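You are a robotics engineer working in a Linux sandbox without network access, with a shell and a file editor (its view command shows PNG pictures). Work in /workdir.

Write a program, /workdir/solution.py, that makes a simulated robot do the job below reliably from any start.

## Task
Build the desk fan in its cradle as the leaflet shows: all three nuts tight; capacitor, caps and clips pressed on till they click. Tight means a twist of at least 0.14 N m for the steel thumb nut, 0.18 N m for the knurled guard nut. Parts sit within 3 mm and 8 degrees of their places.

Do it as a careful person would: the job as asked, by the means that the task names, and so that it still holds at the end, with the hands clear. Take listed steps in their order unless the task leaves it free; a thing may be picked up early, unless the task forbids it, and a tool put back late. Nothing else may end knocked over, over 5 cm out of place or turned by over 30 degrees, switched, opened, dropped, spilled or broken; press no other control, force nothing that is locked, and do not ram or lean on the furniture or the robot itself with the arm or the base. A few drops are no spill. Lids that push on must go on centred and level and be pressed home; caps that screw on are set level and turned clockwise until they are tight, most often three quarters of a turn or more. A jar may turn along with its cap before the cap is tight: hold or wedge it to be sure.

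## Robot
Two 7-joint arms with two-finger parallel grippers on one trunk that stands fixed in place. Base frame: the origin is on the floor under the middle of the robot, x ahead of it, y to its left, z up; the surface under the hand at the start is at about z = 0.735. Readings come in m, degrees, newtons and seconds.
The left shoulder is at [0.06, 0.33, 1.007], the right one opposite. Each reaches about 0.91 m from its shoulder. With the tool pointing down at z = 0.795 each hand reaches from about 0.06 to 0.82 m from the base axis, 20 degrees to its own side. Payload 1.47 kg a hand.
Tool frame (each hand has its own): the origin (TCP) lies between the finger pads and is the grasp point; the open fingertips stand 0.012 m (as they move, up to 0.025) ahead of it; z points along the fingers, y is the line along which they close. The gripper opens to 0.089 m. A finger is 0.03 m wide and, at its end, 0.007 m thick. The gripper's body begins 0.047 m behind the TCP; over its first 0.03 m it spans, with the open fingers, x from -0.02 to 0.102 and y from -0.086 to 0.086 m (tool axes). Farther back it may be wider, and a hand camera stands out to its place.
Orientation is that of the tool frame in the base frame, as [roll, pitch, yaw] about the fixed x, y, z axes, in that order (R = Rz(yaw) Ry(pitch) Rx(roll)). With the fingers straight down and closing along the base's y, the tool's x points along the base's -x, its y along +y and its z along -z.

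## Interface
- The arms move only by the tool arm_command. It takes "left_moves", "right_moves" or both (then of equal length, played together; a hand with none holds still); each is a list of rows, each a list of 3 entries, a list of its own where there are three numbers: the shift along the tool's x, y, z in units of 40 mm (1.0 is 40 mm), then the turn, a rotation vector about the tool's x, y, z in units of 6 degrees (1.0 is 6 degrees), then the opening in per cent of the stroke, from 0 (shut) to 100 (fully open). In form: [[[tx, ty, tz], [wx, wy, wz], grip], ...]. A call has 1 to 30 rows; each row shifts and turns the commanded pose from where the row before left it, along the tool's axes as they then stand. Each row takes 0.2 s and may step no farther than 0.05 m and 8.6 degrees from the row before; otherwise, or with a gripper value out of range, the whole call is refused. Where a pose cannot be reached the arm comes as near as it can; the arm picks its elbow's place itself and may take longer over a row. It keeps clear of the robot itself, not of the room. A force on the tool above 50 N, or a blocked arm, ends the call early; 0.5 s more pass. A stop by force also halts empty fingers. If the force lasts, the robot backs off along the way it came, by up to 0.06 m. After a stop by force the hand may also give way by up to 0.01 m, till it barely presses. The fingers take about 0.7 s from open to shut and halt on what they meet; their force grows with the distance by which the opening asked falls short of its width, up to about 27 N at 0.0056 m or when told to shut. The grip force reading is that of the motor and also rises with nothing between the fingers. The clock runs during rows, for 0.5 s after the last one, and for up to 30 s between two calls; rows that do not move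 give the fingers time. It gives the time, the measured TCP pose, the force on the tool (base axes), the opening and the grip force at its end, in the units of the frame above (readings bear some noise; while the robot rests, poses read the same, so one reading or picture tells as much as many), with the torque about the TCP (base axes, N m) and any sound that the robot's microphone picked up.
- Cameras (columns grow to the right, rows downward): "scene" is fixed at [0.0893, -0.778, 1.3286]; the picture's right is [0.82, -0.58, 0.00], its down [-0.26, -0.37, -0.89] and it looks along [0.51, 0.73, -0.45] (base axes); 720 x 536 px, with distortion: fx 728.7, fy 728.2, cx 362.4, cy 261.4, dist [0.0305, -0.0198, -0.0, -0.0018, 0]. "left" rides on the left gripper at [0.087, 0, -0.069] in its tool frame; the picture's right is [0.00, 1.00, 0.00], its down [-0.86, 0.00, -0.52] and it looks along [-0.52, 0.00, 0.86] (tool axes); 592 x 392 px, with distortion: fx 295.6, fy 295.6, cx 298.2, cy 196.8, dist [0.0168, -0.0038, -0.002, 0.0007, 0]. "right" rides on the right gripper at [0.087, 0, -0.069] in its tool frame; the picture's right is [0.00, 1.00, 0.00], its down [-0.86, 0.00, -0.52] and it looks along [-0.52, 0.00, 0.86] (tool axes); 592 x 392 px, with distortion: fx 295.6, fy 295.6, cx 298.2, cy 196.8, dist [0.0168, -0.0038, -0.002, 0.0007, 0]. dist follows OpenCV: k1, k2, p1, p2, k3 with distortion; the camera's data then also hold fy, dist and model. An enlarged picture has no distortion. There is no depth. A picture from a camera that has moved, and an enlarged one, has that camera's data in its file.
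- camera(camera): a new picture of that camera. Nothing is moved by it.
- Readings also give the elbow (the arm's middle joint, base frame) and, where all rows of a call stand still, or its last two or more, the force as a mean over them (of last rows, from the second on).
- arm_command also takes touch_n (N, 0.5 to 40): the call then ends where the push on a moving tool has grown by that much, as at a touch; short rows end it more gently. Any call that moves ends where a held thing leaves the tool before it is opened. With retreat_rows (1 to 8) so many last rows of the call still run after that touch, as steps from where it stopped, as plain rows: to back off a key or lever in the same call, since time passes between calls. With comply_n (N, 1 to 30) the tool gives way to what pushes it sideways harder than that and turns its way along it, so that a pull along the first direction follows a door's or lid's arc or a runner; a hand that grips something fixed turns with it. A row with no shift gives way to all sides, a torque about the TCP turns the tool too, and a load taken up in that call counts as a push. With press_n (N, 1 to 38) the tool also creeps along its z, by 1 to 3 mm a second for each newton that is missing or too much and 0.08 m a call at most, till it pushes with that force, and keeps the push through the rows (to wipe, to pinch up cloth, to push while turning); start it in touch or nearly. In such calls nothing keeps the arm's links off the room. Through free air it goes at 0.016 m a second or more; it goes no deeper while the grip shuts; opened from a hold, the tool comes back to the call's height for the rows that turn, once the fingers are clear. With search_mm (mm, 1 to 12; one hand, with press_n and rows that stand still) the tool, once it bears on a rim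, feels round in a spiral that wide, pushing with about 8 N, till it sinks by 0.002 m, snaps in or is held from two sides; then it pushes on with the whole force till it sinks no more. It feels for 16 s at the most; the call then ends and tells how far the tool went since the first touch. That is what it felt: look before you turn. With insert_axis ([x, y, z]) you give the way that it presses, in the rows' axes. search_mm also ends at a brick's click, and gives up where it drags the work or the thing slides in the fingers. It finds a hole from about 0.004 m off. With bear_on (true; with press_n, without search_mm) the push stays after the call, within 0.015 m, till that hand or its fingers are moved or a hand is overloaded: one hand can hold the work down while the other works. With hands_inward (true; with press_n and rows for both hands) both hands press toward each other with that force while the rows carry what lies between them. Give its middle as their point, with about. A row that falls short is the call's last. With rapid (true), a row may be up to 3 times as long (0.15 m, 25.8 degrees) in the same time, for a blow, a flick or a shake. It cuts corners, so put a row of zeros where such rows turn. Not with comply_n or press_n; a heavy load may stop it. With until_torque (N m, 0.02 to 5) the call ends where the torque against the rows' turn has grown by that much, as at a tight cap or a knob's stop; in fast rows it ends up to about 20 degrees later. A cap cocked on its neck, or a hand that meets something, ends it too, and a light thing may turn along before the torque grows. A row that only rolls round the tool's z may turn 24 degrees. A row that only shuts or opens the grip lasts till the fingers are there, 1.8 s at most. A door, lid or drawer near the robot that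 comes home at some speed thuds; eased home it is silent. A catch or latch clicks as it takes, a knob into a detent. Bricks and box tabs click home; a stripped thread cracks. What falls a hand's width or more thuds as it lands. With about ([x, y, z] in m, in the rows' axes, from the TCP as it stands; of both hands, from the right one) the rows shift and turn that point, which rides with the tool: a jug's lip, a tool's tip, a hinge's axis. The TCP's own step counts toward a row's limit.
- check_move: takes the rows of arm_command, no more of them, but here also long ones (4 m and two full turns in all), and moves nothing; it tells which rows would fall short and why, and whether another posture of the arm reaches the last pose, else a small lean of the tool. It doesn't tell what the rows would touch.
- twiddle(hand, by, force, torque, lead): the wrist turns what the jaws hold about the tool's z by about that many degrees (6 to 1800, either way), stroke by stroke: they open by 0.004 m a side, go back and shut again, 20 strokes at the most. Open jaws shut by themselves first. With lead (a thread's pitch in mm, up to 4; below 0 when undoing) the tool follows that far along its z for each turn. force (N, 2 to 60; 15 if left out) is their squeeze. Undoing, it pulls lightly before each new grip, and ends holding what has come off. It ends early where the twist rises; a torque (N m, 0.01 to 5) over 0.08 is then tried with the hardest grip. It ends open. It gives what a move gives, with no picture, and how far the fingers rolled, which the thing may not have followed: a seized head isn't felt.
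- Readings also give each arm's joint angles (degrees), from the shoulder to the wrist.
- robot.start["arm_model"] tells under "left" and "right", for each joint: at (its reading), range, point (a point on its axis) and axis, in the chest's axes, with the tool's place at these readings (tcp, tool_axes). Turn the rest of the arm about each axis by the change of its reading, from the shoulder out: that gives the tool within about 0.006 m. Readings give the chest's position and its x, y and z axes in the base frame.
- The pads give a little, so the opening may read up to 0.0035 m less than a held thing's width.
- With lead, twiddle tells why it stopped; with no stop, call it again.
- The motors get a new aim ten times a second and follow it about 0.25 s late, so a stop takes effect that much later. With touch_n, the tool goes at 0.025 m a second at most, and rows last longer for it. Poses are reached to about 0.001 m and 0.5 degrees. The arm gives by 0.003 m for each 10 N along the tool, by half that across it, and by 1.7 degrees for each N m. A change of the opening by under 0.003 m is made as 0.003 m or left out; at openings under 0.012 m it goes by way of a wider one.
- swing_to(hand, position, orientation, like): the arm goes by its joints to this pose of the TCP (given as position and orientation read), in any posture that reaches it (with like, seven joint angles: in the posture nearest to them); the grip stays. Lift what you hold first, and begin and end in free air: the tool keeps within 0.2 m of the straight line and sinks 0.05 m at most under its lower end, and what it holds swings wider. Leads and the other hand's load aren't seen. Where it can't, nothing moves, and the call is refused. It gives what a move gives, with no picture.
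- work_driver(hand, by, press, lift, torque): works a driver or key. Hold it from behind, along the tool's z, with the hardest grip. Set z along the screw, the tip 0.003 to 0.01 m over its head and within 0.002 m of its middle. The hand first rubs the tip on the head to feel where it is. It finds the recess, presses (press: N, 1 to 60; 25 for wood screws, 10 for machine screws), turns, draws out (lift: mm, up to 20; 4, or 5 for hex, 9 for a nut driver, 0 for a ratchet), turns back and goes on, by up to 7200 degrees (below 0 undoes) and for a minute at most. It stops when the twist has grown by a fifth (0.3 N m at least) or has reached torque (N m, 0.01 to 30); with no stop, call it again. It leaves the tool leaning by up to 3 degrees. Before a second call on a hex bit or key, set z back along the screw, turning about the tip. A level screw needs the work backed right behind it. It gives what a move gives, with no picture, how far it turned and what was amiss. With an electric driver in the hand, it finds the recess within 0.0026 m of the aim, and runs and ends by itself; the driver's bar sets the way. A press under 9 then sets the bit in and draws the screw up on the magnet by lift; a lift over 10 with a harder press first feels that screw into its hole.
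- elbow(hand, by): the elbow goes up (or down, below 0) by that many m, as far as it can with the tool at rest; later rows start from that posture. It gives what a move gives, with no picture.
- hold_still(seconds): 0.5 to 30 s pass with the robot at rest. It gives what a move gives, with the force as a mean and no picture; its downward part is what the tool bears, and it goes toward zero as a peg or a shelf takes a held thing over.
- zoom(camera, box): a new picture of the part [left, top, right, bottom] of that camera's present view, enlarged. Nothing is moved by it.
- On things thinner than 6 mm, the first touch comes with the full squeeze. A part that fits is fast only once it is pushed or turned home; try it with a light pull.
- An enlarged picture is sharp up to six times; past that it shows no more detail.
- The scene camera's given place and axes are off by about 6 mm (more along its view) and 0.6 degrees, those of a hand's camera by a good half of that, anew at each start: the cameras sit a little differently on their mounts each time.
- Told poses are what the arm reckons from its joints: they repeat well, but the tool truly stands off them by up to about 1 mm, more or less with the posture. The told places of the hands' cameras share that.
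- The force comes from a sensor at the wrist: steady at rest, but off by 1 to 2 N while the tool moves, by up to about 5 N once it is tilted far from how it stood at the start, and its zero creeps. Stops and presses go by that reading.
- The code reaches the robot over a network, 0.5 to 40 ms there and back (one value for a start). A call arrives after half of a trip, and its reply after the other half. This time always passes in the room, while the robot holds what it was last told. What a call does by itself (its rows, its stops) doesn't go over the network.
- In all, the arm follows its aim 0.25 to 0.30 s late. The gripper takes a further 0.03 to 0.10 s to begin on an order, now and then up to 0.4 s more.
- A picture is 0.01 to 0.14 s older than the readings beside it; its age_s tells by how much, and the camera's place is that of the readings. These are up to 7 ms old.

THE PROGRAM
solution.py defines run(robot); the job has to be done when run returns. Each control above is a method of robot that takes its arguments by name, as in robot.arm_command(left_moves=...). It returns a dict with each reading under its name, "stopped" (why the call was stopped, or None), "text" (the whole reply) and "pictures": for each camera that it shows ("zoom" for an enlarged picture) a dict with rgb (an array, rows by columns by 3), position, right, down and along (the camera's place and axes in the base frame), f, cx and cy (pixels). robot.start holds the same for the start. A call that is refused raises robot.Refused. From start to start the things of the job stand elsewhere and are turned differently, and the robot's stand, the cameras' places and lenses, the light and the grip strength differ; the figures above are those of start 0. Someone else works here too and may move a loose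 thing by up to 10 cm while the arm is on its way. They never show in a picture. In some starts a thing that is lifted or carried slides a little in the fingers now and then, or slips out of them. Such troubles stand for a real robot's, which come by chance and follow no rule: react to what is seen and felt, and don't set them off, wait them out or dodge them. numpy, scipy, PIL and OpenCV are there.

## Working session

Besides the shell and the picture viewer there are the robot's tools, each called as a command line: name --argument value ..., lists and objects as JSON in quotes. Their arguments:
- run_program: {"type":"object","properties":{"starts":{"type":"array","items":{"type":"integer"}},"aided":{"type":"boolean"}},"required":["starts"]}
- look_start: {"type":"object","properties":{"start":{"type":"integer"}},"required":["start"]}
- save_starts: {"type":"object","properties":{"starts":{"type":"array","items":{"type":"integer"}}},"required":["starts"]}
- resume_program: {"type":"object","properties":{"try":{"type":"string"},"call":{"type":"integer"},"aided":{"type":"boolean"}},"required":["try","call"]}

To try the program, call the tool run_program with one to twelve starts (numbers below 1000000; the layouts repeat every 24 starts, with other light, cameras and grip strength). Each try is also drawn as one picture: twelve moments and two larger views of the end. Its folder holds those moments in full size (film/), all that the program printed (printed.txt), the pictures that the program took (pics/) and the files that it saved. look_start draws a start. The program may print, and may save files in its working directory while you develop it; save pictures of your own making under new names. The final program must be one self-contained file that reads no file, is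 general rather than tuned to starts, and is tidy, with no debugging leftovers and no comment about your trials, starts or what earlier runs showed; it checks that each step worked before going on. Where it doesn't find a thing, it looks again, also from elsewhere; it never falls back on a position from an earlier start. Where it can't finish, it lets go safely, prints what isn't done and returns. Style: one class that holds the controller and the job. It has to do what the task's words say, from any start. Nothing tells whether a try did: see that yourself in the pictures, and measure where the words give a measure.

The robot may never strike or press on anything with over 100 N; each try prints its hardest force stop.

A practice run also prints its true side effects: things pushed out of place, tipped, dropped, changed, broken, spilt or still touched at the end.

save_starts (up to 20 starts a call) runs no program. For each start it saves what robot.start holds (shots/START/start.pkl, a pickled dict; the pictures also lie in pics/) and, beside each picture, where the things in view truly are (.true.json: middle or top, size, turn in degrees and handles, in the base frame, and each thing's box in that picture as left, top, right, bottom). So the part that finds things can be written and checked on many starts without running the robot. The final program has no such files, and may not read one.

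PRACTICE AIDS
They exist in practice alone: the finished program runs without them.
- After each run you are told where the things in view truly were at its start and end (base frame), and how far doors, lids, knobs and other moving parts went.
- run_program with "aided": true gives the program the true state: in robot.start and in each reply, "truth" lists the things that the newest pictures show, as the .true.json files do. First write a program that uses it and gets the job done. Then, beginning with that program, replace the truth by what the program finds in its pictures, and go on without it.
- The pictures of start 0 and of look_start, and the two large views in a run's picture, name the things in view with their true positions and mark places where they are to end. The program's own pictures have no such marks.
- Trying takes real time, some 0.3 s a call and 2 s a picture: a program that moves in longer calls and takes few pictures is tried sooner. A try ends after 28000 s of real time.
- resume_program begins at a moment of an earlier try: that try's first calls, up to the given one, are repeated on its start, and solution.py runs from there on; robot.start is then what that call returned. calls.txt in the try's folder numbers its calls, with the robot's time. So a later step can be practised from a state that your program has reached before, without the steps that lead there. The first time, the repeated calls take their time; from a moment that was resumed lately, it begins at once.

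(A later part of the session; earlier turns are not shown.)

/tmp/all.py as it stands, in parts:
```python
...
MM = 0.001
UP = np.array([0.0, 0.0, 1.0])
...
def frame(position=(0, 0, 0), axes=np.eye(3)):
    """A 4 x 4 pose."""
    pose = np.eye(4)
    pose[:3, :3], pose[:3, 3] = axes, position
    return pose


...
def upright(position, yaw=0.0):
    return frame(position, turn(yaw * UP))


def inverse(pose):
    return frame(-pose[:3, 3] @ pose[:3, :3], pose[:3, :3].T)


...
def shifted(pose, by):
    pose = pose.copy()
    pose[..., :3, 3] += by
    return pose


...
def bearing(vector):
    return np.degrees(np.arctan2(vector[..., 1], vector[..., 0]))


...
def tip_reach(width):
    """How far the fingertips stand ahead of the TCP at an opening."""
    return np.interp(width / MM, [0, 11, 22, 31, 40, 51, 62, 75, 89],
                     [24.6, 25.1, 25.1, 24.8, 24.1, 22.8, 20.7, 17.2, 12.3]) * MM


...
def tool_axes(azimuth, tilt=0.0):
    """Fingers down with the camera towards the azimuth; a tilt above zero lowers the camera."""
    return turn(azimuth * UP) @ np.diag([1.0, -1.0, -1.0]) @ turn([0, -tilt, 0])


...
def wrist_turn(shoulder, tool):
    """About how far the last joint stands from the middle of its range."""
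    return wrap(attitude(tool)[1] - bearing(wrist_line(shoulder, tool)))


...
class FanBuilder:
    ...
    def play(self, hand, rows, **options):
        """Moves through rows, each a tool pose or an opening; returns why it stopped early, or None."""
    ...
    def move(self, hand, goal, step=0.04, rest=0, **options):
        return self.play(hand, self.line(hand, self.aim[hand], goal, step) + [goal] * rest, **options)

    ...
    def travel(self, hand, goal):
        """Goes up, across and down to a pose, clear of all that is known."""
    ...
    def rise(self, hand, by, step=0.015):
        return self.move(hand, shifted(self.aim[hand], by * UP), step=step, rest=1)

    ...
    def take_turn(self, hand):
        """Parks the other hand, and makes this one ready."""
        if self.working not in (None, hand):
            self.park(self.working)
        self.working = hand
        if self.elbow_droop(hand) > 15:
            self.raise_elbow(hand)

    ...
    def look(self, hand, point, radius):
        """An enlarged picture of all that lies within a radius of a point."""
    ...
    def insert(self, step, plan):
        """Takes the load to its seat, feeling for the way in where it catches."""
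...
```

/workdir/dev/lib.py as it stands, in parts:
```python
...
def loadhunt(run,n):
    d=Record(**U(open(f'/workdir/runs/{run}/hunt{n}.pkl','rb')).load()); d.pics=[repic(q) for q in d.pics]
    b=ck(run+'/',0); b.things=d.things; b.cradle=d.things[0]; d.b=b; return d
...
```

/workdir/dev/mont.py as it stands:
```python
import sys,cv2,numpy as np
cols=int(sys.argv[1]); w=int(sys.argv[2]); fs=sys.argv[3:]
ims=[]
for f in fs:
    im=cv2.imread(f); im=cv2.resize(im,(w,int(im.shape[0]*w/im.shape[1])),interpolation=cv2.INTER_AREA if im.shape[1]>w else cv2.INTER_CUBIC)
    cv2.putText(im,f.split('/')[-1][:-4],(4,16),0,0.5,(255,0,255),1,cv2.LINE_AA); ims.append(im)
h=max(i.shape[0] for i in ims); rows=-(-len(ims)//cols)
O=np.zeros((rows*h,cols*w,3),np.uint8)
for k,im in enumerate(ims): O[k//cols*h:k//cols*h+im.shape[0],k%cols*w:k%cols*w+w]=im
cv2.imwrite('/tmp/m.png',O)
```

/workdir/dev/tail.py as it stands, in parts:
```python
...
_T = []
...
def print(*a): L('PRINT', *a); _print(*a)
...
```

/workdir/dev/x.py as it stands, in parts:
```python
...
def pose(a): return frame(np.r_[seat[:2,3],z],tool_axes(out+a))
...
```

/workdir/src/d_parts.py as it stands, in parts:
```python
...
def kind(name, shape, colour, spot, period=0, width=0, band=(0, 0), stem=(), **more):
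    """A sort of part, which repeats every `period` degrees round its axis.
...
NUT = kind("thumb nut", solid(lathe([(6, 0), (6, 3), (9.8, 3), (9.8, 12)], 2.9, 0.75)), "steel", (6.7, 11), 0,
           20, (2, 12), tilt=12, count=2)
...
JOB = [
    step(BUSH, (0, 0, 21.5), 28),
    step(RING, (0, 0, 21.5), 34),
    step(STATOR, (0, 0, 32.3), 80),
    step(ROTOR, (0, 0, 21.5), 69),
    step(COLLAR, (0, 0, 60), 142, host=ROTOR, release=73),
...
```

View /tmp/m.png

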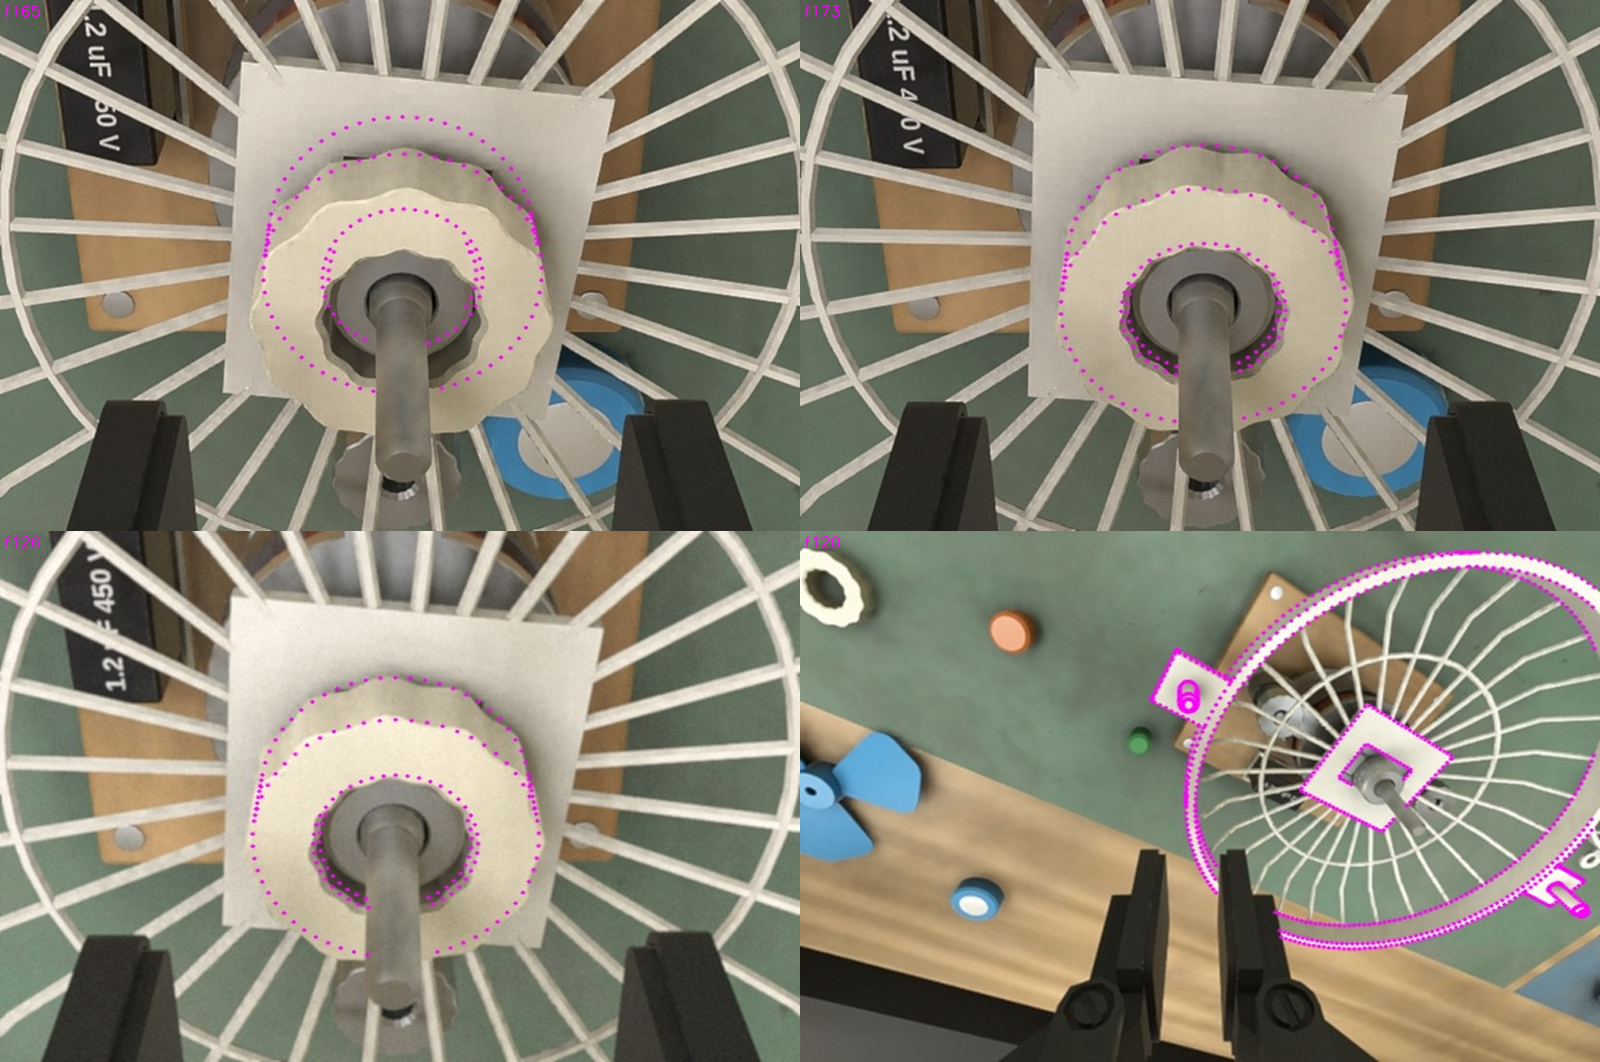

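```bash
cd /workdir; cat dev/lib.py | head -60; ls dev; python3 - <<'E'
import sys; sys.path.insert(0,'dev')
from lib import *
h=loadhunt('023_start34',17); print(h.truth)
E
ALL=1 N=700 W=170 dev/ls 023_start36 "STEP 8" "STEP 9" | tail -14; ALL=1 N=700 W=170 dev/ls 023_start27 "STEP 8" "STEP 9" | tail -14
```

```text
import glob,pickle,json,sys,time
open('/tmp/all.py','w').write(_src:=''.join(open(f).read() for f in sorted(glob.glob('/workdir/src/*.py')))); exec(compile(_src,'/tmp/all.py','exec'))
np.set_printoptions(precision=2,suppress=True,linewidth=170)
NAMES={'bronze bush':BUSH,'oil wick ring':RING,'motor stator':STATOR,'motor rotor':ROTOR,'thrust collar':COLLAR,'spacer sleeve':SLEEVE,'motor end bell':BELL,'rear fan guard':REAR_GUARD,'fan propeller':PROPELLER,'front fan guard':FRONT_GUARD,'steel thumb nut':NUT,'motor capacitor':CAPACITOR,'knurled guard nut':GUARD_NUT,'spinner cap':SPINNER}
def truth(s):
    T={}
    for f in glob.glob(f'/workdir/shots/{s%24}/pics/*.true.json'):
        for t in json.load(open(f))['things']: T[(t['name'],tuple(t['centre']))]=t
    return list(T.values())
def survey(s): return [develop(p,p['hand'],p['tool'],STROKE) for p in pickle.load(open(f'/workdir/runs/008_start{s}/survey.pkl','rb'))]
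def draw(p,items,name,k=1):
    im=cv2.resize(p.rgb[:,:,::-1].astype('u1'),None,fx=k,fy=k,interpolation=cv2.INTER_CUBIC)
    for shape,pose in items:
        for u in outline(p,shape,pose)[1]: cv2.circle(im,tuple(int(((a+.5)*k-.5)*16) for a in u),12,(255,0,255),-1,cv2.LINE_AA,4)
    cv2.imwrite(name,im)
def old(f):
    d=pickle.load(open(f[:-4]+'.pkl','rb')); d['rgb']=cv2.imread(f)[:,:,::-1]; h=f[-6]
    p=develop(d,h,frame(*d['tool']),d['width']); c={'l':[0.02,-1.13,-3.76,.24,.18,.17],'r':[-4.0,1.68,-2.71,-.37,.06,.14]}[h]
    p.pose=p.told@frame(np.array(c[:3])*MM,turn(c[3:])); return p
def olds(*pats): return [old(f) for p in pats for f in sorted(glob.glob(f'/workdir/runs/006_start1/{p}.png'))]
def climb(P,build,x,steps=(2,1,.5,.25),fix=()):
    """coordinate search on edge support; build(x)->(shape,pose)"""
    def sc(x,s):
        sh,T=build(Record(**x)); w=[]
        for p in P:
            _,u,n=outline(p,sh,T)
            if len(u)>3: w.append(nearest_edges(p,u,n,max(1,s*0.6*scale(p,T[:3,3])))[1])
        return np.concatenate(w).mean()
    for s in steps:
        b=sc(x,s)
        for it in range(6):
            moved=False
            for k in x:
                if k in fix: continue
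                for d in (s,-s):
                    y={**x,k:x[k]+d}; v=sc(y,s)
                    if v>b+1e-4: x,b,moved=y,v,True; break
            if not moved: break
    print(round(b,2),', '.join(f'{k}={v:.1f}' for k,v in x.items())); return x
def crop(p,k,T,name,z=3):
    draw(p,[(k.shape,T)],'/tmp/t.png',z); im=cv2.imread('/tmp/t.png'); u=(project(p,apply(T,k.shape.middle))*z).astype(int)
    im=cv2.copyMakeBorder(im,400,400,400,400,0); cv2.imwrite(name,im[u[1]+175:u[1]+625,u[0]+175:u[0]+625])
KINDS={k.name:k for k in LOOSE+[CRADLE]}
def fake(s,upto=None):
    b=FanBuilder(Record(start=pickle.load(open(f'/workdir/shots/{s}/start.pkl','rb'))))
    b.things=[Record(kind=KINDS[n],pose=T,seated=n=='cradle',ready=False,score=.5) for n,T in pickle.load(open(f'/workdir/dev/things{s}.pkl','rb'))]; b.cradle=b.things[0]; return b
class U(pickle.Unpickler):
    def persistent_load(s,n): return KINDS[n]
def loadfit(run,n):
    d=Record(**U(open((glob.glob(f'/workdir/runs/{run}/f{n:03d}.pkl')+glob.glob(f'/workdir/runs/{run}*/f{n:03d}.pkl'))[0],'rb')).load()); p=d.pic=Record(**d.pic)
    p.rgb=p.rgb.astype('f4'); p.tone=cv2.GaussianBlur(16*np.sqrt(p.rgb+4),(0,0),1.0); p.slopes=None; p.masks={}; return d
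def ck(run,n):
    b=FanBuilder.__new__(FanBuilder); b.__dict__.update(U(open((glob.glob(f'/workdir/runs/{run}/ck_{n}.pkl')+glob.glob(f'/workdir/runs/{run}*/ck_{n}.pkl'))[0],'rb')).load()); return b
def loadsurvey(run,n):
    d=U(open(f'/workdir/runs/{run}/survey{n}.pkl','rb')).load(); P=[]
    for q in d['pics']:
        p=Record(**q); p.rgb=p.rgb.astype('f4'); p.tone=cv2.GaussianBlur(16*np.sqrt(p.rgb+4),(0,0),1.0); p.slopes=None; p.masks={}; P.append(p)
    return d['things'],P
def ortho(P,cr,name,k=1.0):
    xs=np.arange(-700,700,1/k); ys=np.arange(-380,420,1/k)
base.py
cfg.json
cradle1.pkl
ed.py
ev
fit_cradle.py
fit_cradle2.py
fit_parts.py
lg
lib.py
ls
mc.py
mk
mont.py
off.py
pl.py
sv.py
t_arm.py
t_survey.py
tail.py
things10.pkl
things11.pkl
things16.pkl
things23.pkl
things4.pkl
things5.pkl
things7.pkl
things8.pkl
x.py
{'name': 'knurled guard nut', 'centre': [0.64, -0.007, 0.839], 'size': [0.036, 0.036, 0.011], 'yaw': -15.0, 'tilt': 0, 'foot_top_z': [0.834, 0.845]}
 #415 r 8 t 832.20 [640.8 -59.1 841.4] F [1.4, -0.2, 0.3] T -0.01 az 155 j3 26 w 20.00 27.50 
 #416 r 6 {until_torque: 0.11} t 834.00 [639.9 -58.9 840.8] F [-2.8, -1.5, 0.9] T -0.02 az 25 j3 3 w 20.00 27.90 
 #417 r 8 t 836.90 [640.8 -59.1 841.7] F [0.8, -1.3, 1.4] T -0.01 az 155 j3 27 w 20.00 28.20 
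 #418 r 6 {until_torque: 0.11} t 838.70 [640. -59.2 841.2] F [-0.6, 0.3, 0.3] T -0.05 az 25 j3 3 w 20.00 28.00 
 #419 r 8 t 841.60 [640.4 -59. 841. ] F [2.6, 0.5, 0.3] T -0.01 az 155 j3 27 w 19.20 27.80 
 #420 r 6 {until_torque: 0.11} t 843.40 [640.3 -59. 840.7] F [-0.9, 0.9, 0.3] T -0.05 az 25 j3 4 w 19.20 28.00 
 #421 r 8 t 846.30 [640.9 -59. 841.2] F [1.8, -0.4, 0.3] T 0.00 az 155 j3 28 w 20.00 27.70 
 #422 r 6 {until_torque: 0.11} t 848.10 [640.2 -59. 841.2] F [0.0, -0.8, 1.1] T -0.09 az 49 j3 9 w 19.20 27.60 row 6: TORQUE
 #423 r 7 t 850.90 [640.2 -58.5 841.7] F [2.7, 0.2, 0.7] T 0.02 az 155 j3 28 w 20.00 28.00 
 #424 r 26 {until_torque: 0.196} t 855.40 [640.6 -58.9 841.6] F [1.1, -0.7, 0.3] T -0.06 az 119 j3 22 w 19.60 28.40 row 10: TORQUE
 #425 r 3 t 856.70 [640.3 -58.3 841.5] F [0.6, -0.9, 0.1] T -0.03 az 90 j3 17 w 24.80 0.00 
 #426 r 5 t 858.30 [640.1 -58. 891.7] F [0.6, -0.7, 0.5] T -0.04 az 90 j3 17 w 24.80 0.10 
 fit102 fit_part nut sup 0.43 col 1.00 d [-0.2 0.2 1.1] [-1. -0.3 -0. ] at [48.2 0.2 78.4] slant 1.00
STEP 9 nut clock 858.30 real 1066
 #1019 l 8 t 2066.80 [638.8 140.6 842.7] F [2.0, -0.6, -0.7] T 0.00 az -25 j3 15 w 19.50 23.00 
 #1020 l 6 {until_torque: 0.11} t 2068.60 [639.6 140.6 842.7] F [6.6, -2.2, -0.5] T 0.00 az -155 j3 40 w 19.50 23.10 
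 #1021 l 8 t 2071.90 [638.3 140.8 842.6] F [1.7, -1.6, -0.7] T 0.00 az -25 j3 15 w 20.10 23.30 
 #1022 l 6 {until_torque: 0.11} t 2073.70 [639.3 140.8 842.8] F [1.4, -0.9, -0.2] T 0.02 az -136 j3 36 w 19.10 22.80 row 6: TORQUE
 #1023 l 7 t 2076.40 [639.2 140.4 843.1] F [2.4, -0.6, -0.1] T 0.05 az -25 j3 15 w 20.10 22.80 
 #1024 l 26 {until_torque: 0.196} t 2084.60 [639.5 141.3 843.2] F [2.6, 0.2, -0.3] T 0.11 az -125 j3 34 w 20.10 23.00 
 #1025 l 7 t 2087.30 [639.4 140.2 843.1] F [3.4, -1.9, 0.1] T 0.07 az -25 j3 15 w 19.50 22.80 
 #1026 l 26 {until_torque: 0.18200000000000002} t 2094.60 [639.4 141. 843.1] F [2.4, -0.3, -0.7] T 0.12 az -125 j3 33 w 20.10 22.80 
 #1027 l 7 t 2097.40 [639.1 140.4 842.8] F [1.8, -2.0, -0.2] T 0.04 az -25 j3 16 w 19.50 22.50 
 #1028 l 26 {until_torque: 0.168} t 2100.50 [638.8 140.8 842.7] F [1.1, -0.5, -0.2] T -0.03 az -54 j3 21 w 19.50 22.90 row 9: TORQUE
 #1029 l 3 t 2101.80 [639.9 139.9 843.8] F [3.0, -0.2, -0.4] T -0.01 az -90 j3 28 w 24.80 0.20 
 #1030 l 5 t 2103.30 [639.5 140.4 893.3] F [2.5, 0.0, -0.6] T -0.01 az -90 j3 29 w 24.80 0.10 
 fit180 fit_part nut sup 0.56 col 1.00 d [0.2 -0.2 -0. ] [0.5 0.3 -0. ] at [47.8 -0.2 77.3] slant 0.58
STEP 9 nut clock 2103.30 real 2173
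```

```bash
cd /workdir; cat > dev/probe.py <<'E'
step=JOB[8]; hand='left'; kind=NUT; seat=b.cradle.pose@step.seat; sh=b.shoulder[hand]
tips=seat[:3,3]+5*MM*UP
middle=min([frame(tips+tip_reach(kind.width)*UP, seat[:3,:3]@tool_axes(s)) for s in (0,180)],key=lambda g:abs(wrist_turn(sh,g)))
op=kind.width+5*MM
def yaw():
    _T.clear(); b.look(hand,seat[:3,3],0.05)
    T=_T[-1]; T=T['things'] if isinstance(T,dict) else T
    return [(t['yaw'],t['centre'][2]) for t in T if 'thumb nut' in t['name'] and np.linalg.norm(np.array(t['centre'])[:2]-seat[:2,3])<0.01]
def at(a): return middle@upright((0,0,0),a)
def stroke(a,c,p): return [at(x) for x in np.linspace(a,c,int(abs(c-a)/p)+2)][1:]
def ang(): return bearing((inverse(middle)@b.aim[hand])[:3,0])
def tq(): return b.reading[hand+'_ft_torque'][2]
def probe(d,n,name):
    b.play(hand,[op]+stroke(ang(),0,23)); y0=yaw(); t0=tq(); b.play(hand,[0.0]); out=[(tq(),yaw()[0][0])]
    for k in range(1,n+1):
        b.play(hand,[at(d*k)]); out.append((tq(),yaw()[0][0]))
    b.play(hand,[op]); print(name,y0,t0,out,yaw())
b.take_turn(hand); b.opening[hand]=op; b.travel(hand,shifted(middle,0.05*UP)); b.move(hand,middle,step=0.005)
probe(3,10,'cw')
probe(-3,12,'ccw')
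def tighten(lim,name):
    b.play(hand,[op]+stroke(ang(),-65,23)); y0=yaw(); b.play(hand,[0.0]); t0=tq()
    s=b.play(hand,stroke(-65,35,4),**({'until_torque':lim} if lim else {})); t1=tq(); a=ang(); y=yaw(); b.play(hand,[op]); print(name,y0,t0,bool(s),round(a),t1,y,yaw())
tighten(0.11,'0.11'); tighten(0.14,'0.14'); tighten(0.196,'0.196'); tighten(0.196,'0.196'); tighten(None,'free'); tighten(None,'free')
probe(3,10,'cw'); probe(-3,14,'ccw')
b.rise(hand,0.05)
E
dev/mk 10 021_start1 9 /workdir/dev/probe.py
```

```text
['== checkpoint 9 call 331']
```

resume_program --try "021_start1" --call 331 --aided true

```text
start 1: the program ran to its end; ended at 699 s after 163 calls; force stops 0; side effects: none; picture: runs/024_start1/film.png
truly, at the start (base frame, m): bronze bush middle [0.375, 0.213, 0.741], turned 148.0 degrees; oil wick ring middle [0.581, 0.149, 0.739], turned 138.0 degrees; motor stator middle [0.491, -0.073, 0.753], turned 168.0 degrees; motor rotor middle [0.703, 0.093, 0.795], turned -63.0 degrees; thrust collar middle [0.382, 0.07, 0.74], turned -2.0 degrees; spacer sleeve middle [0.513, 0.116, 0.741], turned -130.0 degrees; spacer sleeve middle [0.497, -0.356, 0.741], turned 162.0 degrees; motor end bell middle [0.437, -0.208, 0.754], turned -47.0 degrees; rear fan guard middle [0.694, 0.306, 0.757], turned -93.0 degrees; fan propeller middle [0.488, 0.301, 0.744], turned 76.0 degrees; front fan guard middle [0.674, -0.243, 0.754], turned 4.0 degrees; steel thumb nut middle [0.486, 0.048, 0.741], turned 168.0 degrees; steel thumb nut middle [0.499, -0.303, 0.741], turned 68.0 degrees; motor capacitor middle [0.663, -0.081, 0.743], turned -114.0 degrees; knurled guard nut middle [0.502, 0.168, 0.74], turned 128.0 degrees; spinner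 cap middle [0.714, 0.157, 0.742], turned 117.0 degrees
truly, at the end (base frame, m): bronze bush middle [0.59, 0.043, 0.762], turned 129.0 degrees; oil wick ring middle [0.59, 0.042, 0.76], turned 153.0 degrees; motor stator middle [0.591, 0.043, 0.785], turned 90.0 degrees; motor rotor middle [0.59, 0.042, 0.817], turned -78.0 degrees; thrust collar middle [0.59, 0.042, 0.8], turned 14.0 degrees; spacer sleeve middle [0.59, 0.091, 0.801], turned -174.0 degrees; motor end bell middle [0.59, 0.042, 0.826], turned -90.0 degrees; rear fan guard middle [0.694, 0.306, 0.757], turned -93.0 degrees; fan propeller middle [0.488, 0.301, 0.744], turned 76.0 degrees; front fan guard middle [0.674, -0.243, 0.754], turned 4.0 degrees; steel thumb nut middle [0.59, 0.091, 0.818], turned 142.0 degrees; steel thumb nut middle [0.499, -0.303, 0.741], turned 68.0 degrees; motor capacitor middle [0.36, -0.019, 0.748], turned 90.0 degrees; knurled guard nut middle [0.502, 0.168, 0.74], turned 128.0 degrees; spinner cap middle [0.714, 0.157, 0.742], turned 117.0 degrees; rim clip middle [0.749, -0.053, 0.743], turned -128.0 degrees
cw [(114.0, 0.818)] -0.03 [(-0.02, 114.0), (0.12, 114.0), (0.13, 114.0), (0.12, 114.0), (0.1, 114.0), (0.07, 113.0), (0.06, 113.0), (0.1, 113.0), (0.13, 113.0), (0.18, 112.0), (0.2, 109.0)] [(109.0, 0.818)]
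ccw [(109.0, 0.818)] -0.03 [(0.01, 109.0), (-0.16, 109.0), (-0.19, 110.0), (-0.2, 112.0), (-0.2, 115.0), (-0.13, 118.0), (-0.13, 121.0), (-0.1, 124.0), (-0.12, 126.0), (-0.09, 130.0), (-0.1, 133.0), (-0.11, 136.0), (-0.08, 139.0)] [(139.0, 0.818)]
0.11 [(139.0, 0.818)] -0.01 True -57 -0.06 [(131.0, 0.818)] [(131.0, 0.818)]
0.14 [(131.0, 0.818)] -0.01 True -58 -0.07 [(131.0, 0.818)] [(131.0, 0.818)]
0.196 [(131.0, 0.818)] -0.03 True -43 -0.12 [(118.0, 0.818)] [(118.0, 0.818)]
0.196 [(118.0, 0.818)] 0.0 True -60 -0.1 [(112.0, 0.818)] [(112.0, 0.818)]
free [(112.0, 0.818)] -0.04 False 35 0.2 [(103.0, 0.818)] [(103.0, 0.818)]
free [(103.0, 0.818)] -0.04 False 35 0.12 [(102.0, 0.818)] [(102.0, 0.818)]
cw [(102.0, 0.818)] -0.02 [(0.02, 102.0), (0.14, 102.0), (0.16, 102.0), (0.17, 101.0), (0.17, 101.0), (0.17, 101.0), (0.11, 101.0), (0.13, 101.0), (0.1, 100.0), (0.08, 100.0), (0.03, 100.0)] [(100.0, 0.818)]
ccw [(100.0, 0.818)] -0.03 [(-0.03, 100.0), (-0.23, 103.0), (-0.15, 106.0), (-0.12, 109.0), (-0.14, 112.0), (-0.22, 114.0), (-0.17, 118.0), (-0.16, 121.0), (-0.16, 123.0), (-0.07, 127.0), (-0.11, 130.0), (-0.08, 133.0), (-0.07, 136.0), (-0.1, 139.0), (-0.05, 142.0)] [(142.0, 0.818)]
```

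```bash
cd /workdir; for r in 34 36; do echo == $r; N=700 W=200 dev/ls 023_start$r "STEP 15" "STEP 16" | grep -v "missing" | head -44; done
```

```text
== 34
STEP 15 front guard clock 1827.60 real 2187
 take front guard [778.5 -301.3 753.9] (right, 3.2, -12, 0, 29.500000000000004, open, 36, az, -25, 60)
 fit199 take front guard sup 0.57 col 0.72 d [-1. -1. 0.7] [-0. -0. -0.6] at [-295.1 -138.2 1.5] slant 0.00
 fit200 take front guard sup 0.51 col 0.16 d [-0.3 0.1 -0.1] [0. -0. 0.4] at [-295. -137.9 1.4] slant 0.00
 fit201 weigh_up front guard sup 0.53 col 0.19 d [-0.3 -0.3 -0.1] [0.1 0. -0. ] at [-294.8 -137.7 21.8] slant 0.14
 DROP front guard at [-83. -37. 167.] row 16 of 24
 #897 r 21 t 1850.40 [765.8 -286.5 912.2] F [-0.3, -0.2, -0.2] T -0.01 az -21 j3 11 w 0.00 22.70 row 5: the held thing left the tool 
PRINT Setback: the front guard was dropped on purpose.
 hunt19 front guard 5 15s 0.32 [-0. -0. 137.] s1; 0.13 [11. -142. 142.] s31
 hunt20 front guard 5 13s 0.59 [-293. -135. 21.] s0
 RETRIEVE front guard (array([-293., -135., 21.]), 0, 0.59) TRUE (array([-293., -135., 20.]), 0, 10.0)
 take front guard [774.4 -300. 754.9] (right, 2.8, -12, 0, 29.500000000000004, open, 36, az, -20, 60)
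 fit206 take front guard sup 0.58 col 0.68 d [-0.7 0.1 -0.4] [-0. -0. -0.1] at [-292.7 -134.4 1.4] slant 0.00
 fit207 take front guard sup 0.51 col 0.20 d [0.5 0.2 0.1] [-0. -0. 0.] at [-292.5 -134.9 1.6] slant 0.00
 fit208 weigh_up front guard sup 0.53 col 0.19 d [-0.4 0.5 0.1] [-0.3 0. 0. ] at [-293.1 -134.9 21.8] slant 0.28
 fit209 weigh_up front guard sup 0.51 col 0.44 d [0.1 -0.1 0. ] [-0. -0. -0.] at [-0.1 0. 165.5] slant 0.13
 fit210 sight rear guard sup 0.45 col 0.39 d [0.1 -0.7 1.6] [-0. 0. -0.3] at [-0.7 -0.1 97.6] slant 0.00
 #941 r 9 {touch_n: 6} t 1957.20 [638.4 -12. 932.3] F [0.0, -0.7, 1.1] T 0.02 az 59 j3 44 w 27.50 27.60 row 7: TOUCH 
 #942 r 2 {press_n: 8, search_mm: 3} t 1963.40 [640.2 -12.3 925.4] F [0.2, -0.8, 0.8] T 0.01 az 60 j3 44 w 27.50 28.10 row 2: SANK 
 fit211 weigh_up front guard sup 0.22 col 0.44 d [-0.5 -0.2 0.5] [-0.1 -0.9 0.2] at [-1.2 -0. 164.4] slant 0.69
 fit212 weigh_up front guard sup 0.50 col 0.50 d [3.9 -0. 0.5] [0.5 -6. -0.6] at [1.9 -1.7 165.2] slant 4.24
 fit213 weigh_up front guard sup 0.50 col 0.50 d [-4. 0. 0.4] [0.5 3.9 -0.6] at [1.9 -1.7 165.1] slant 4.11
 fit214 sight rear guard sup 0.44 col 0.35 d [0.3 -0.6 1.6] [-0. 0. -0.2] at [-0.6 -0.3 97.6] slant 0.00
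 #949 r 9 {touch_n: 6} t 1971.90 [640. -10.2 932.3] F [0.2, -0.6, 0.7] T 0.00 az 59 j3 41 w 27.50 27.90 row 7: TOUCH 
 #950 r 2 {press_n: 8, search_mm: 3} t 1975.30 [641.8 -11. 925.6] F [-0.1, -0.7, 1.0] T -0.01 az 60 j3 41 w 27.50 27.70 row 2: SANK 
 fit215 weigh_up front guard sup 0.24 col 0.44 d [-0.8 -0.2 0.6] [-0.2 -0.8 -0.1] at [-0.9 0.4 164.7] slant 0.67
 fit216 weigh_up front guard sup 0.49 col 0.44 d [-0.2 0. -0.1] [0.3 4.2 -0.4] at [2.3 -1.3 165.8] slant 4.33
 fit217 weigh_up front guard sup 0.50 col 0.44 d [3.7 0. 0.2] [0.3 -5.8 -0.4] at [2.3 -1.3 165.8] slant 4.38
 fit218 weigh_up front guard sup 0.49 col 0.50 d [-4.2 0.1 0.2] [0.3 4.1 -0.4] at [2.3 -1.3 165.8] slant 4.28
 fit219 sight rear guard sup 0.47 col 0.29 d [0.3 -0.6 1.8] [-0. 0. 0.3] at [-0.6 -0.3 97.8] slant 0.00
 #957 r 9 {touch_n: 6} t 1984.10 [639.6 -9.2 932.6] F [0.2, -0.5, 0.7] T -0.01 az 59 j3 38 w 27.50 27.80 row 7: TOUCH 
 #958 r 2 {press_n: 8, search_mm: 3} t 1987.70 [641.5 -8.1 925.9] F [0.0, -0.5, 1.4] T 0.00 az 59 j3 38 w 27.50 27.80 row 2: SANK 
PRINT Setback: the front guard would not go home.
 fit220 weigh_up front guard sup 0.22 col 0.31 d [-1. 0. 0.8] [-0.1 -0.7 0.2] at [45.3 249.8 10.8] slant 1.09
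 fit221 weigh_up front guard sup 0.49 col 0.38 d [-0.3 0.3 -0. ] [0.5 4.5 -0.3] at [48.9 247.8 11.9] slant 4.49
 fit222 weigh_up front guard sup 0.49 col 0.38 d [3.7 0.3 0.3] [0.5 -5.5 -0.3] at [48.9 247.8 11.9] slant 4.53
 fit223 weigh_up front guard sup 0.49 col 0.38 d [-4.2 0.3 0.3] [0.5 4.5 -0.3] at [48.9 247.8 11.9] slant 4.46
 #963 r 6 {touch_n: 3} t 1999.00 [390.9 40.3 792.9] F [0.1, -0.7, 0.0] T 0.00 az 59 j3 40 w 27.50 28.60 row 6: TOUCH 
 fit224 set_down front guard sup 0.54 col 1.00 d [-0.3 -0.2 0.9] [0. 0. 0.2] at [47. 248.7 1.4] slant 0.35
 take front guard [391.3 40.9 754.5] (right, 1.8, 0, 0, 29.500000000000004, open, 36, az, 45, 45)
 fit225 take front guard sup 0.55 col 0.96 d [0.1 0.1 0.3] [0. 0. -0.] at [47.1 248.6 1.7] slant 0.35
 fit226 take front guard sup 0.49 col 0.20 d [0. -0.1 0.1] [0. 0. -0.2] at [47. 248.6 1.8] slant 0.35
 fit227 weigh_up front guard sup 0.49 col 0.31 d [-0.2 -0.7 0.1] [0.3 -0.2 -0.1] at [47.4 249.7 21.6] slant 0.03
 fit228 weigh_up front guard sup 0.49 col 0.25 d [-0. -0.2 -0.1] [-0.1 0. 0. ] at [-0.2 0. 164.7] slant 0.18
== 36
STEP 15 front guard clock 1830.00 real 2263
 take front guard [743.7 -398.7 756.3] (right, 1.7, 0, 0, 29.500000000000004, open, 36, az, -42, 45)
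 fit174 take front guard sup 0.52 col 1.00 d [-1.3 0.7 0.1] [-0. -0. 0.] at [-290.2 -101.9 1.1] slant 0.00
 fit175 take front guard sup 0.45 col 0.44 d [-0.2 0.2 0.5] [-0. -0. -0.2] at [-290. -101.7 1.6] slant 0.00
 fit176 weigh_up front guard sup 0.47 col 0.47 d [-0.1 0.3 -0.1] [0. 0.3 0. ] at [-290.4 -101.3 20.6] slant 0.32
 fit177 weigh_up front guard sup 0.43 col 0.27 d [0.2 -0.1 0. ] [-0.1 -0.2 -0.1] at [0.8 -0.3 164. ] slant 0.41
 fit178 sight rear guard sup 0.36 col 0.38 d [-0.3 -0.3 1.5] [0. 0. 1.1] at [-0.3 0.3 97.5] slant 0.00
 #904 r 9 {touch_n: 6} t 1853.00 [642.1 -106.3 924.3] F [0.0, -0.1, 1.5] T 0.02 az 47 j3 7 w 28.00 28.40 row 9: TOUCH 
 #905 r 2 {press_n: 8, search_mm: 3} t 1858.40 [639.1 -103. 915.1] F [-0.1, -0.5, 1.4] T 0.00 az 46 j3 7 w 28.00 28.00 row 2: SANK 
 insert 26s height 125.72
 fit179 fit_part front guard sup 0.30 col 1.00 d [-1.2 -0.2 -0.9] [1.1 1.7 0.8] at [-0.2 1.2 124.4] slant 2.02
STEP 16 clip clock 1860.90 real 2301
```

```bash
cd /workdir; python3 dev/mont.py 2 800 runs/023_start36/f178.jpg runs/023_start36/f179.jpg runs/023_start34/f210.jpg runs/021_start8/$(grep -o "fit[0-9]* sight rear guard" runs/021_start8/log.txt | head -1 | sed -E 's/fit([0-9]+).*/\1/' | xargs printf "f%03d.jpg"); grep -hE "sight rear guard|fit_part front" runs/021_start{1,8}/log.txt runs/023_start27/log.txt; N=700 W=200 dev/ls 023_start36 "STEP 16" "STEP 17" | grep -v "missing" | head -24
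```

```text
  fit105 sight rear guard sup 0.43 col 0.50 d [ 0.3 -0.5  1.6] [-0.   0.   0.3] at [-0.5 -0.3 97.6] slant 0.00
  fit106 fit_part front guard sup 0.47 col 0.92 d [ 0.5 -0.3  2.3] [-0.  -0.  -0.1] at [ -0.3  -0.5 127.6] slant 0.04
  fit111 sight rear guard sup 0.32 col 0.00 d [0.2 1.  0.2] [ 0.  -0.  -0.2] at [ 1.  -0.2 96.2] slant 0.00
  fit120 sight rear guard sup 0.32 col 0.00 d [0.3 0.3 0.1] [ 0.  -0.  -0.5] at [ 0.3 -0.3 96.1] slant 0.00
  fit110 sight rear guard sup 0.45 col 0.62 d [ 1.3 -0.1  2. ] [-0.  -0.   0.3] at [-0.1 -1.3 98. ] slant 0.00
  fit111 fit_part front guard sup 0.51 col 1.00 d [1.4 0.1 2.2] [ 0.1 -0.4  0.2] at [  0.1  -1.4 127.5] slant 0.37
  fit116 sight rear guard sup 0.35 col 0.00 d [ 1.  -0.6 -0. ] [-0.  -0.   0.2] at [-0.6 -1.  96. ] slant 0.00
  fit122 sight rear guard sup 0.36 col 0.00 d [ 1.2 -0.4  0.1] [-0.  -0.   0.2] at [-0.4 -1.2 96.1] slant 0.00
  fit260 sight rear guard sup 0.48 col 0.35 d [ 0.3 -0.6  1.7] [-0.   0.   0.8] at [-0.6 -0.3 97.7] slant 0.00
  fit261 fit_part front guard sup 0.47 col 0.88 d [ 0.3 -0.2  2. ] [ 0.1 -0.   0.8] at [ -0.2  -0.3 127.3] slant 0.11
  fit276 sight rear guard sup 0.33 col 0.00 d [-0.4 -2.3  0.4] [ 0. -0.  0.] at [-2.3  0.4 96.4] slant 0.00
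  fit282 sight rear guard sup 0.36 col 0.00 d [-1.1 -1.   0.1] [-0.   0.   0.5] at [-1.   1.1 96.1] slant 0.00
STEP 16 clip clock 1860.90 real 2301
 take clip [775. 4.4 743.8] (left, 5.5, -24, 0, 4.0, open, 24, az, -30, -75)
 fit180 take clip sup 0.20 col 1.00 d [-0.4 -0.2 0.1] [-0. -0. -0.] at [112. -133.9 0.1] slant 0.00
 fit181 take clip sup 0.35 col 1.00 d [-0.1 -0.1 0.1] [-0. -0. -0.] at [112. -133.8 0.2] slant 0.00
 DROP clip at [112. -134. 20.] row 2 of 4
PRINT Setback: the clip was dropped on purpose.
 hunt23 clip 3 9s 0.52 [111. -133. 7.] s0; 0.26 [73. -39. 106.] s85; 0.24 [97. 0. 139.] s1
 hunt24 clip 3 4s 0.48 [111. -133. 7.] s0
 RETRIEVE clip (array([111., -133., 7.]), 0, 0.48) TRUE {}
 take clip [773.9 3.4 742.6] (left, 5.2, -24, 0, 4.0, open, 24, az, -30, -75)
 fit183 take clip sup 0.30 col 1.00 d [0.6 0.1 0.1] [-0. -0. 0.] at [111.3 -133.7 -1.1] slant 0.00
 fit184 take clip sup 0.32 col 1.00 d [-0.2 -0.3 0.1] [-0. -0. -0.] at [111. -133.5 -1. ] slant 0.00
PRINT Setback: the fingers did not close on the clip.
 hunt25 clip 3 6s 0.53 [109. -138. 7.] s0; 0.44 [10. -67. 155.] s95; 0.37 [4. -82. 144.] s84
 hunt26 clip 3 3s 0.49 [109. -139. 7.] s0
 RETRIEVE clip (array([109., -139., 7.]), 0, 0.49) TRUE {}
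 take clip [779.3 1.1 742.5] (left, 5.4, -24, 0, 4.0, open, 24, az, -30, -75)
 fit185 take clip sup 0.29 col 1.00 d [0.1 -0. 0.1] [-0. -0. -0.] at [108.9 -138.7 -1.2] slant 0.00
 fit186 take clip sup 0.31 col 1.00 d [0.2 -0. 0.1] [-0. -0. -0.] at [108.8 -138.8 -1.1] slant 0.00
 fit187 weigh_up clip sup 0.40 col 0.40 d [-0.1 -0.2 -0.3] [-0. 0.3 -0. ] at [109.1 -138.5 18.9] slant 0.45
 fit188 weigh_up clip sup 0.44 col 0.93 d [0. -0. -0.2] [-0. 0.2 -0. ] at [95.8 0.3 153.7] slant 0.37
 fit189 sight rear guard sup 0.37 col 0.00 d [-0.7 -0.5 0.1] [0. 0. -0.9] at [-0.5 0.7 96.1] slant 0.00
 #991 l 5 {touch_n: 6} t 2037.60 [639.8 -2.7 908.7] F [0.2, -0.1, 0.3] T 0.04 az -76 j3 -4 w 14.80 27.80 row 5: TOUCH 
 #992 l 2 {press_n: 8, search_mm: 3} t 2049.10 [633.2 -9.9 900.1] F [0.5, 0.1, 0.0] T 0.02 az -76 j3 -3 w 14.80 27.10 row 2: SANK 
```

View /tmp/m.png

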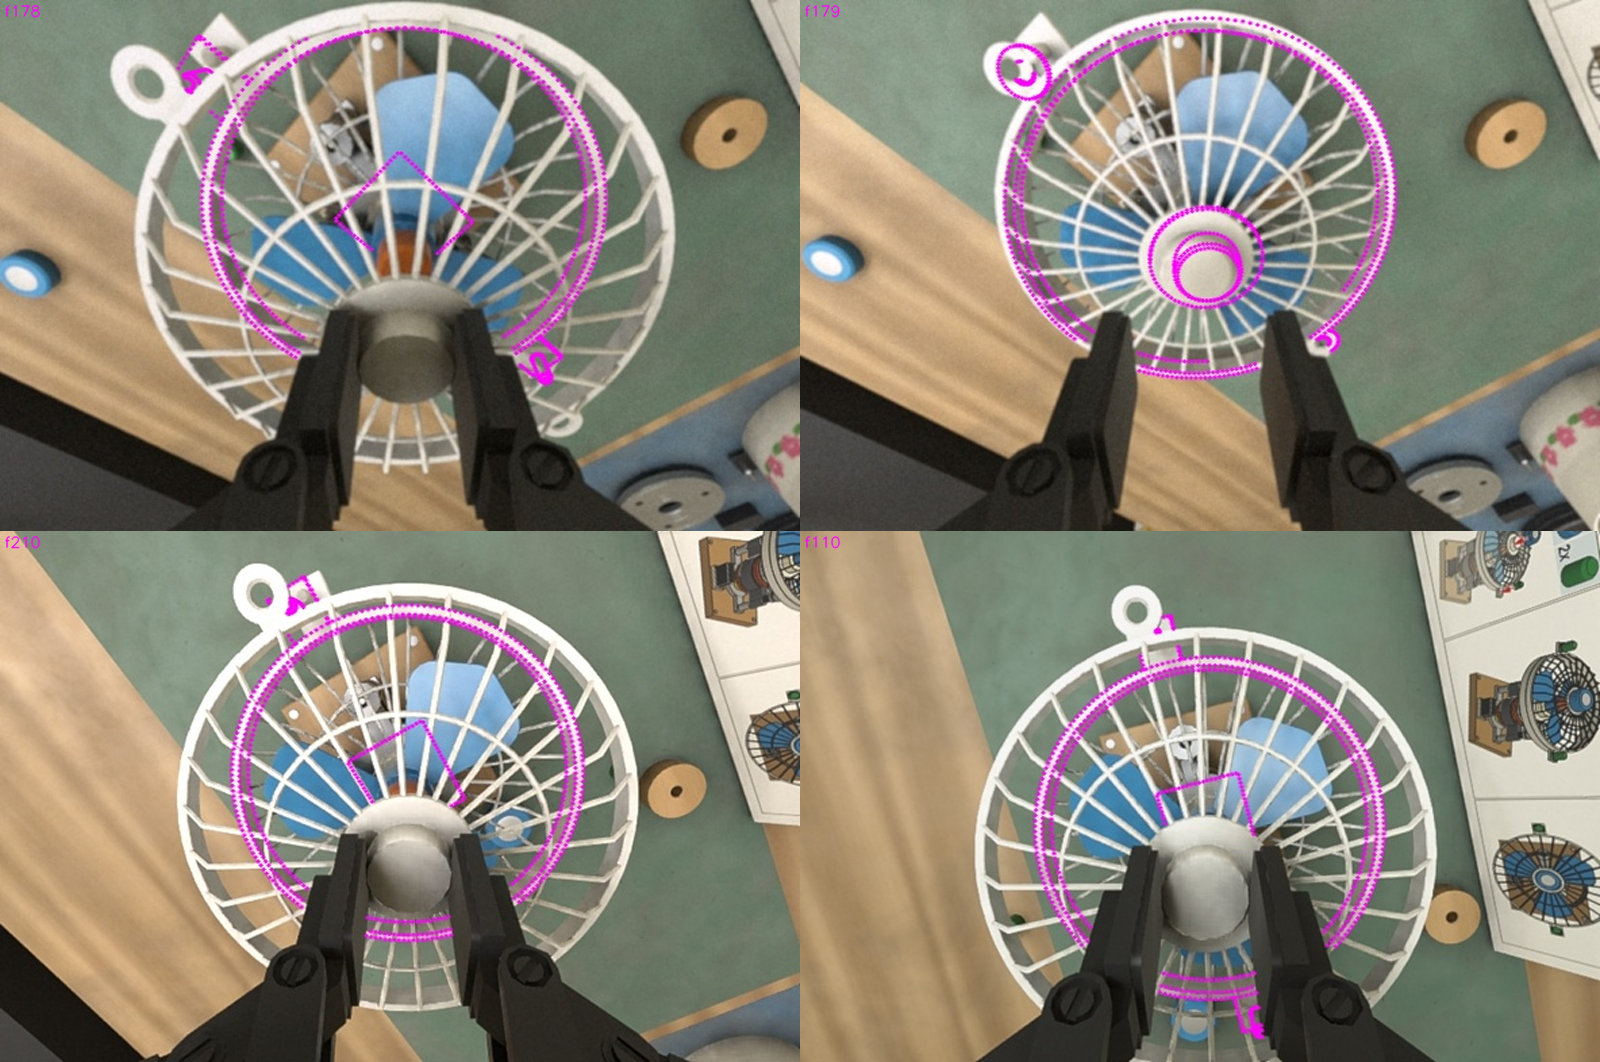

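```bash
cd /workdir; cat dev/pl.py dev/mc.py; sed -n 60,200p dev/lib.py | grep -n "^def"; grep -B3 -A6 "rotor is not where" runs/023_start34/log.txt | cut -c1-170; ls shots | wc -l
```

```text
exec(open('/workdir/dev/lib.py').read())
def dry(b,name):
    t0=time.time(); out=[]
    def take(thing,plan): b.errand=thing; b.working=plan.hand; b.p=plan
    def set_down(hand,goal,opening):
        t=b.errand; out.append(f'<{t.kind.name[:9]} {hand[0]}{b.p.way.tilt} {slant(t.pose):.0f}>{slant(goal):.0f}>'); t.pose=goal
    b.take,b.set_down=take,set_down
    for st in JOB:
        for _ in range(3):
            b.lay_out(); th=b.part_for(st,b.things)
            if th is None: out.append('MISSING '+st.kind.name); b.things.append(Record(kind=st.kind,pose=b.cradle.pose@st.seat,seated=True)); break
            p=b.plan_step(st,th,th.pose,b.things)
            if p: break
            try:
                if not th.ready: out.append('room:'); b.make_room(st,th)
            except RuntimeError: break
            th.ready=False
        if th is None: continue
        out.append(f'{p.hand[0]}{p.way.tilt}/{p.cost:.0f}' if p else 'FAIL '+st.kind.name); th.pose,th.seated=b.cradle.pose@st.seat,True
        if p: b.working=p.hand
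    print(name,f'{time.time()-t0:.0f}s',' '.join(out),flush=True)
for a in sys.argv[1:]:
    if '_' in a: b=ck(a+'/../'+a,0) if 0 else ck(a+'/',0)
    else: b=fake(int(a))
    b.lift=lambda h:None
    for t in b.things: t.ready=False
    dry(b,a)
exec(open('/workdir/dev/lib.py').read())
# Monte Carlo: can a part that fell near the cradle be brought to its seat?
run,seed=sys.argv[1],int(sys.argv[2]); rng=np.random.default_rng(seed)
for i in map(int,sys.argv[3:]):
    b=ck(run+'/',i); b.secured=None; st=JOB[i]; k=st.kind; base=b.things; th0=b.part_for(st,base); base=without(base,th0); cr=b.cradle.pose
    for t in base: t.ready=True
    if k.count>1: base=[t for t in base if t.seated or t.kind is not k]
    tree=cKDTree(b.cloud(base)); res=[]; t0=time.time()
    while len(res)<8:
        x,y=rng.uniform(-85,85),rng.uniform(-65,80); rest=tumbles(k)[rng.integers(len(tumbles(k)))]
        on=abs(x)<68 and -48<y<63
        T=upright((0,0,0),rng.uniform(0,360))@resting(k,b.table+.016*on,rest); T=shifted(T,(apply(cr,np.array([x,y,0])*MM)-apply(T,k.shape.middle))*(1,1,0))
        sk=apply(T,k.shape.skin); sk=sk[sk[:,2]>sk[:,2].min()+.003]
        if tree.query(sk)[0].min()<.0015 or b.room(k,T,base)<.99: continue
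        th=loose(k,T,.5); b.things=base+[th]; n=[0]
        def relay(thing,plan): thing.pose=plan.goal; n[0]+=1
        b.relay=relay
        try: b.prepare(st); ok=n[0]
        except RuntimeError: ok='X'
        res.append(f'({x:.0f},{y:.0f},s{slant(T):.0f}):{ok}')
    print(run[4:],i,k.name,f'{time.time()-t0:.0f}s',' '.join(res),flush=True)
12:def repic(q):
14:def loadhunt(run,n):
17:def rel(b,p): return (apply(inverse(b.cradle.pose),p)*1000).round()
 take rotor [489.7  32.3 750.4] ('right', 4.1, 36, 0, 66.0, 'open', 18, 'az', -1, -75)
    #196 arm_c r 22  t 392.40 [455.1  32.5 819.7] F [-0.2, 0.0, -0.5] T 0.00 az -1 j3 -43 w 38.10 0.00  
  fit43 take rotor sup 0.03 col 0.71 d [ 0.   0.9 -0. ] [ 0.  0. -0.] at [38.2 90.5 16.7] slant 90.00
PRINT Setback: the rotor is not where it was.
    #198 arm_c r 5  t 394.10 [454.3  32.4 868.6] F [0.1, 0.3, -0.6] T -0.03 az -1 j3 -44 w 38.10 0.10  
    #199 arm_c r 2  t 395.20 [454.9  32.4 909.4] F [-0.2, 0.3, -0.1] T -0.03 az -1 j3 -43 w 38.10 0.00  
    #200 swing r 0  t 396.90 [454.6  33.5 909.7] F [0.2, 0.0, -0.3] T 0.00 az -2 j3 0 w 38.10 0.00  
    #201 arm_c r 26  t 403.10 [468.5 -26.9 878.8] F [0.1, 0.0, -0.3] T 0.01 az -110 j3 -3 w 88.80 0.00  
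    #203 arm_c r 16  t 406.90 [541.2  -3.9 878.7] F [0.0, 0.1, -0.1] T 0.01 az -35 j3 6 w 88.80 0.10  
    #205 arm_c r 16  t 410.80 [538.1  72.3 878.7] F [0.0, 0.0, -0.2] T 0.01 az 40 j3 17 w 88.80 0.10  
24
```

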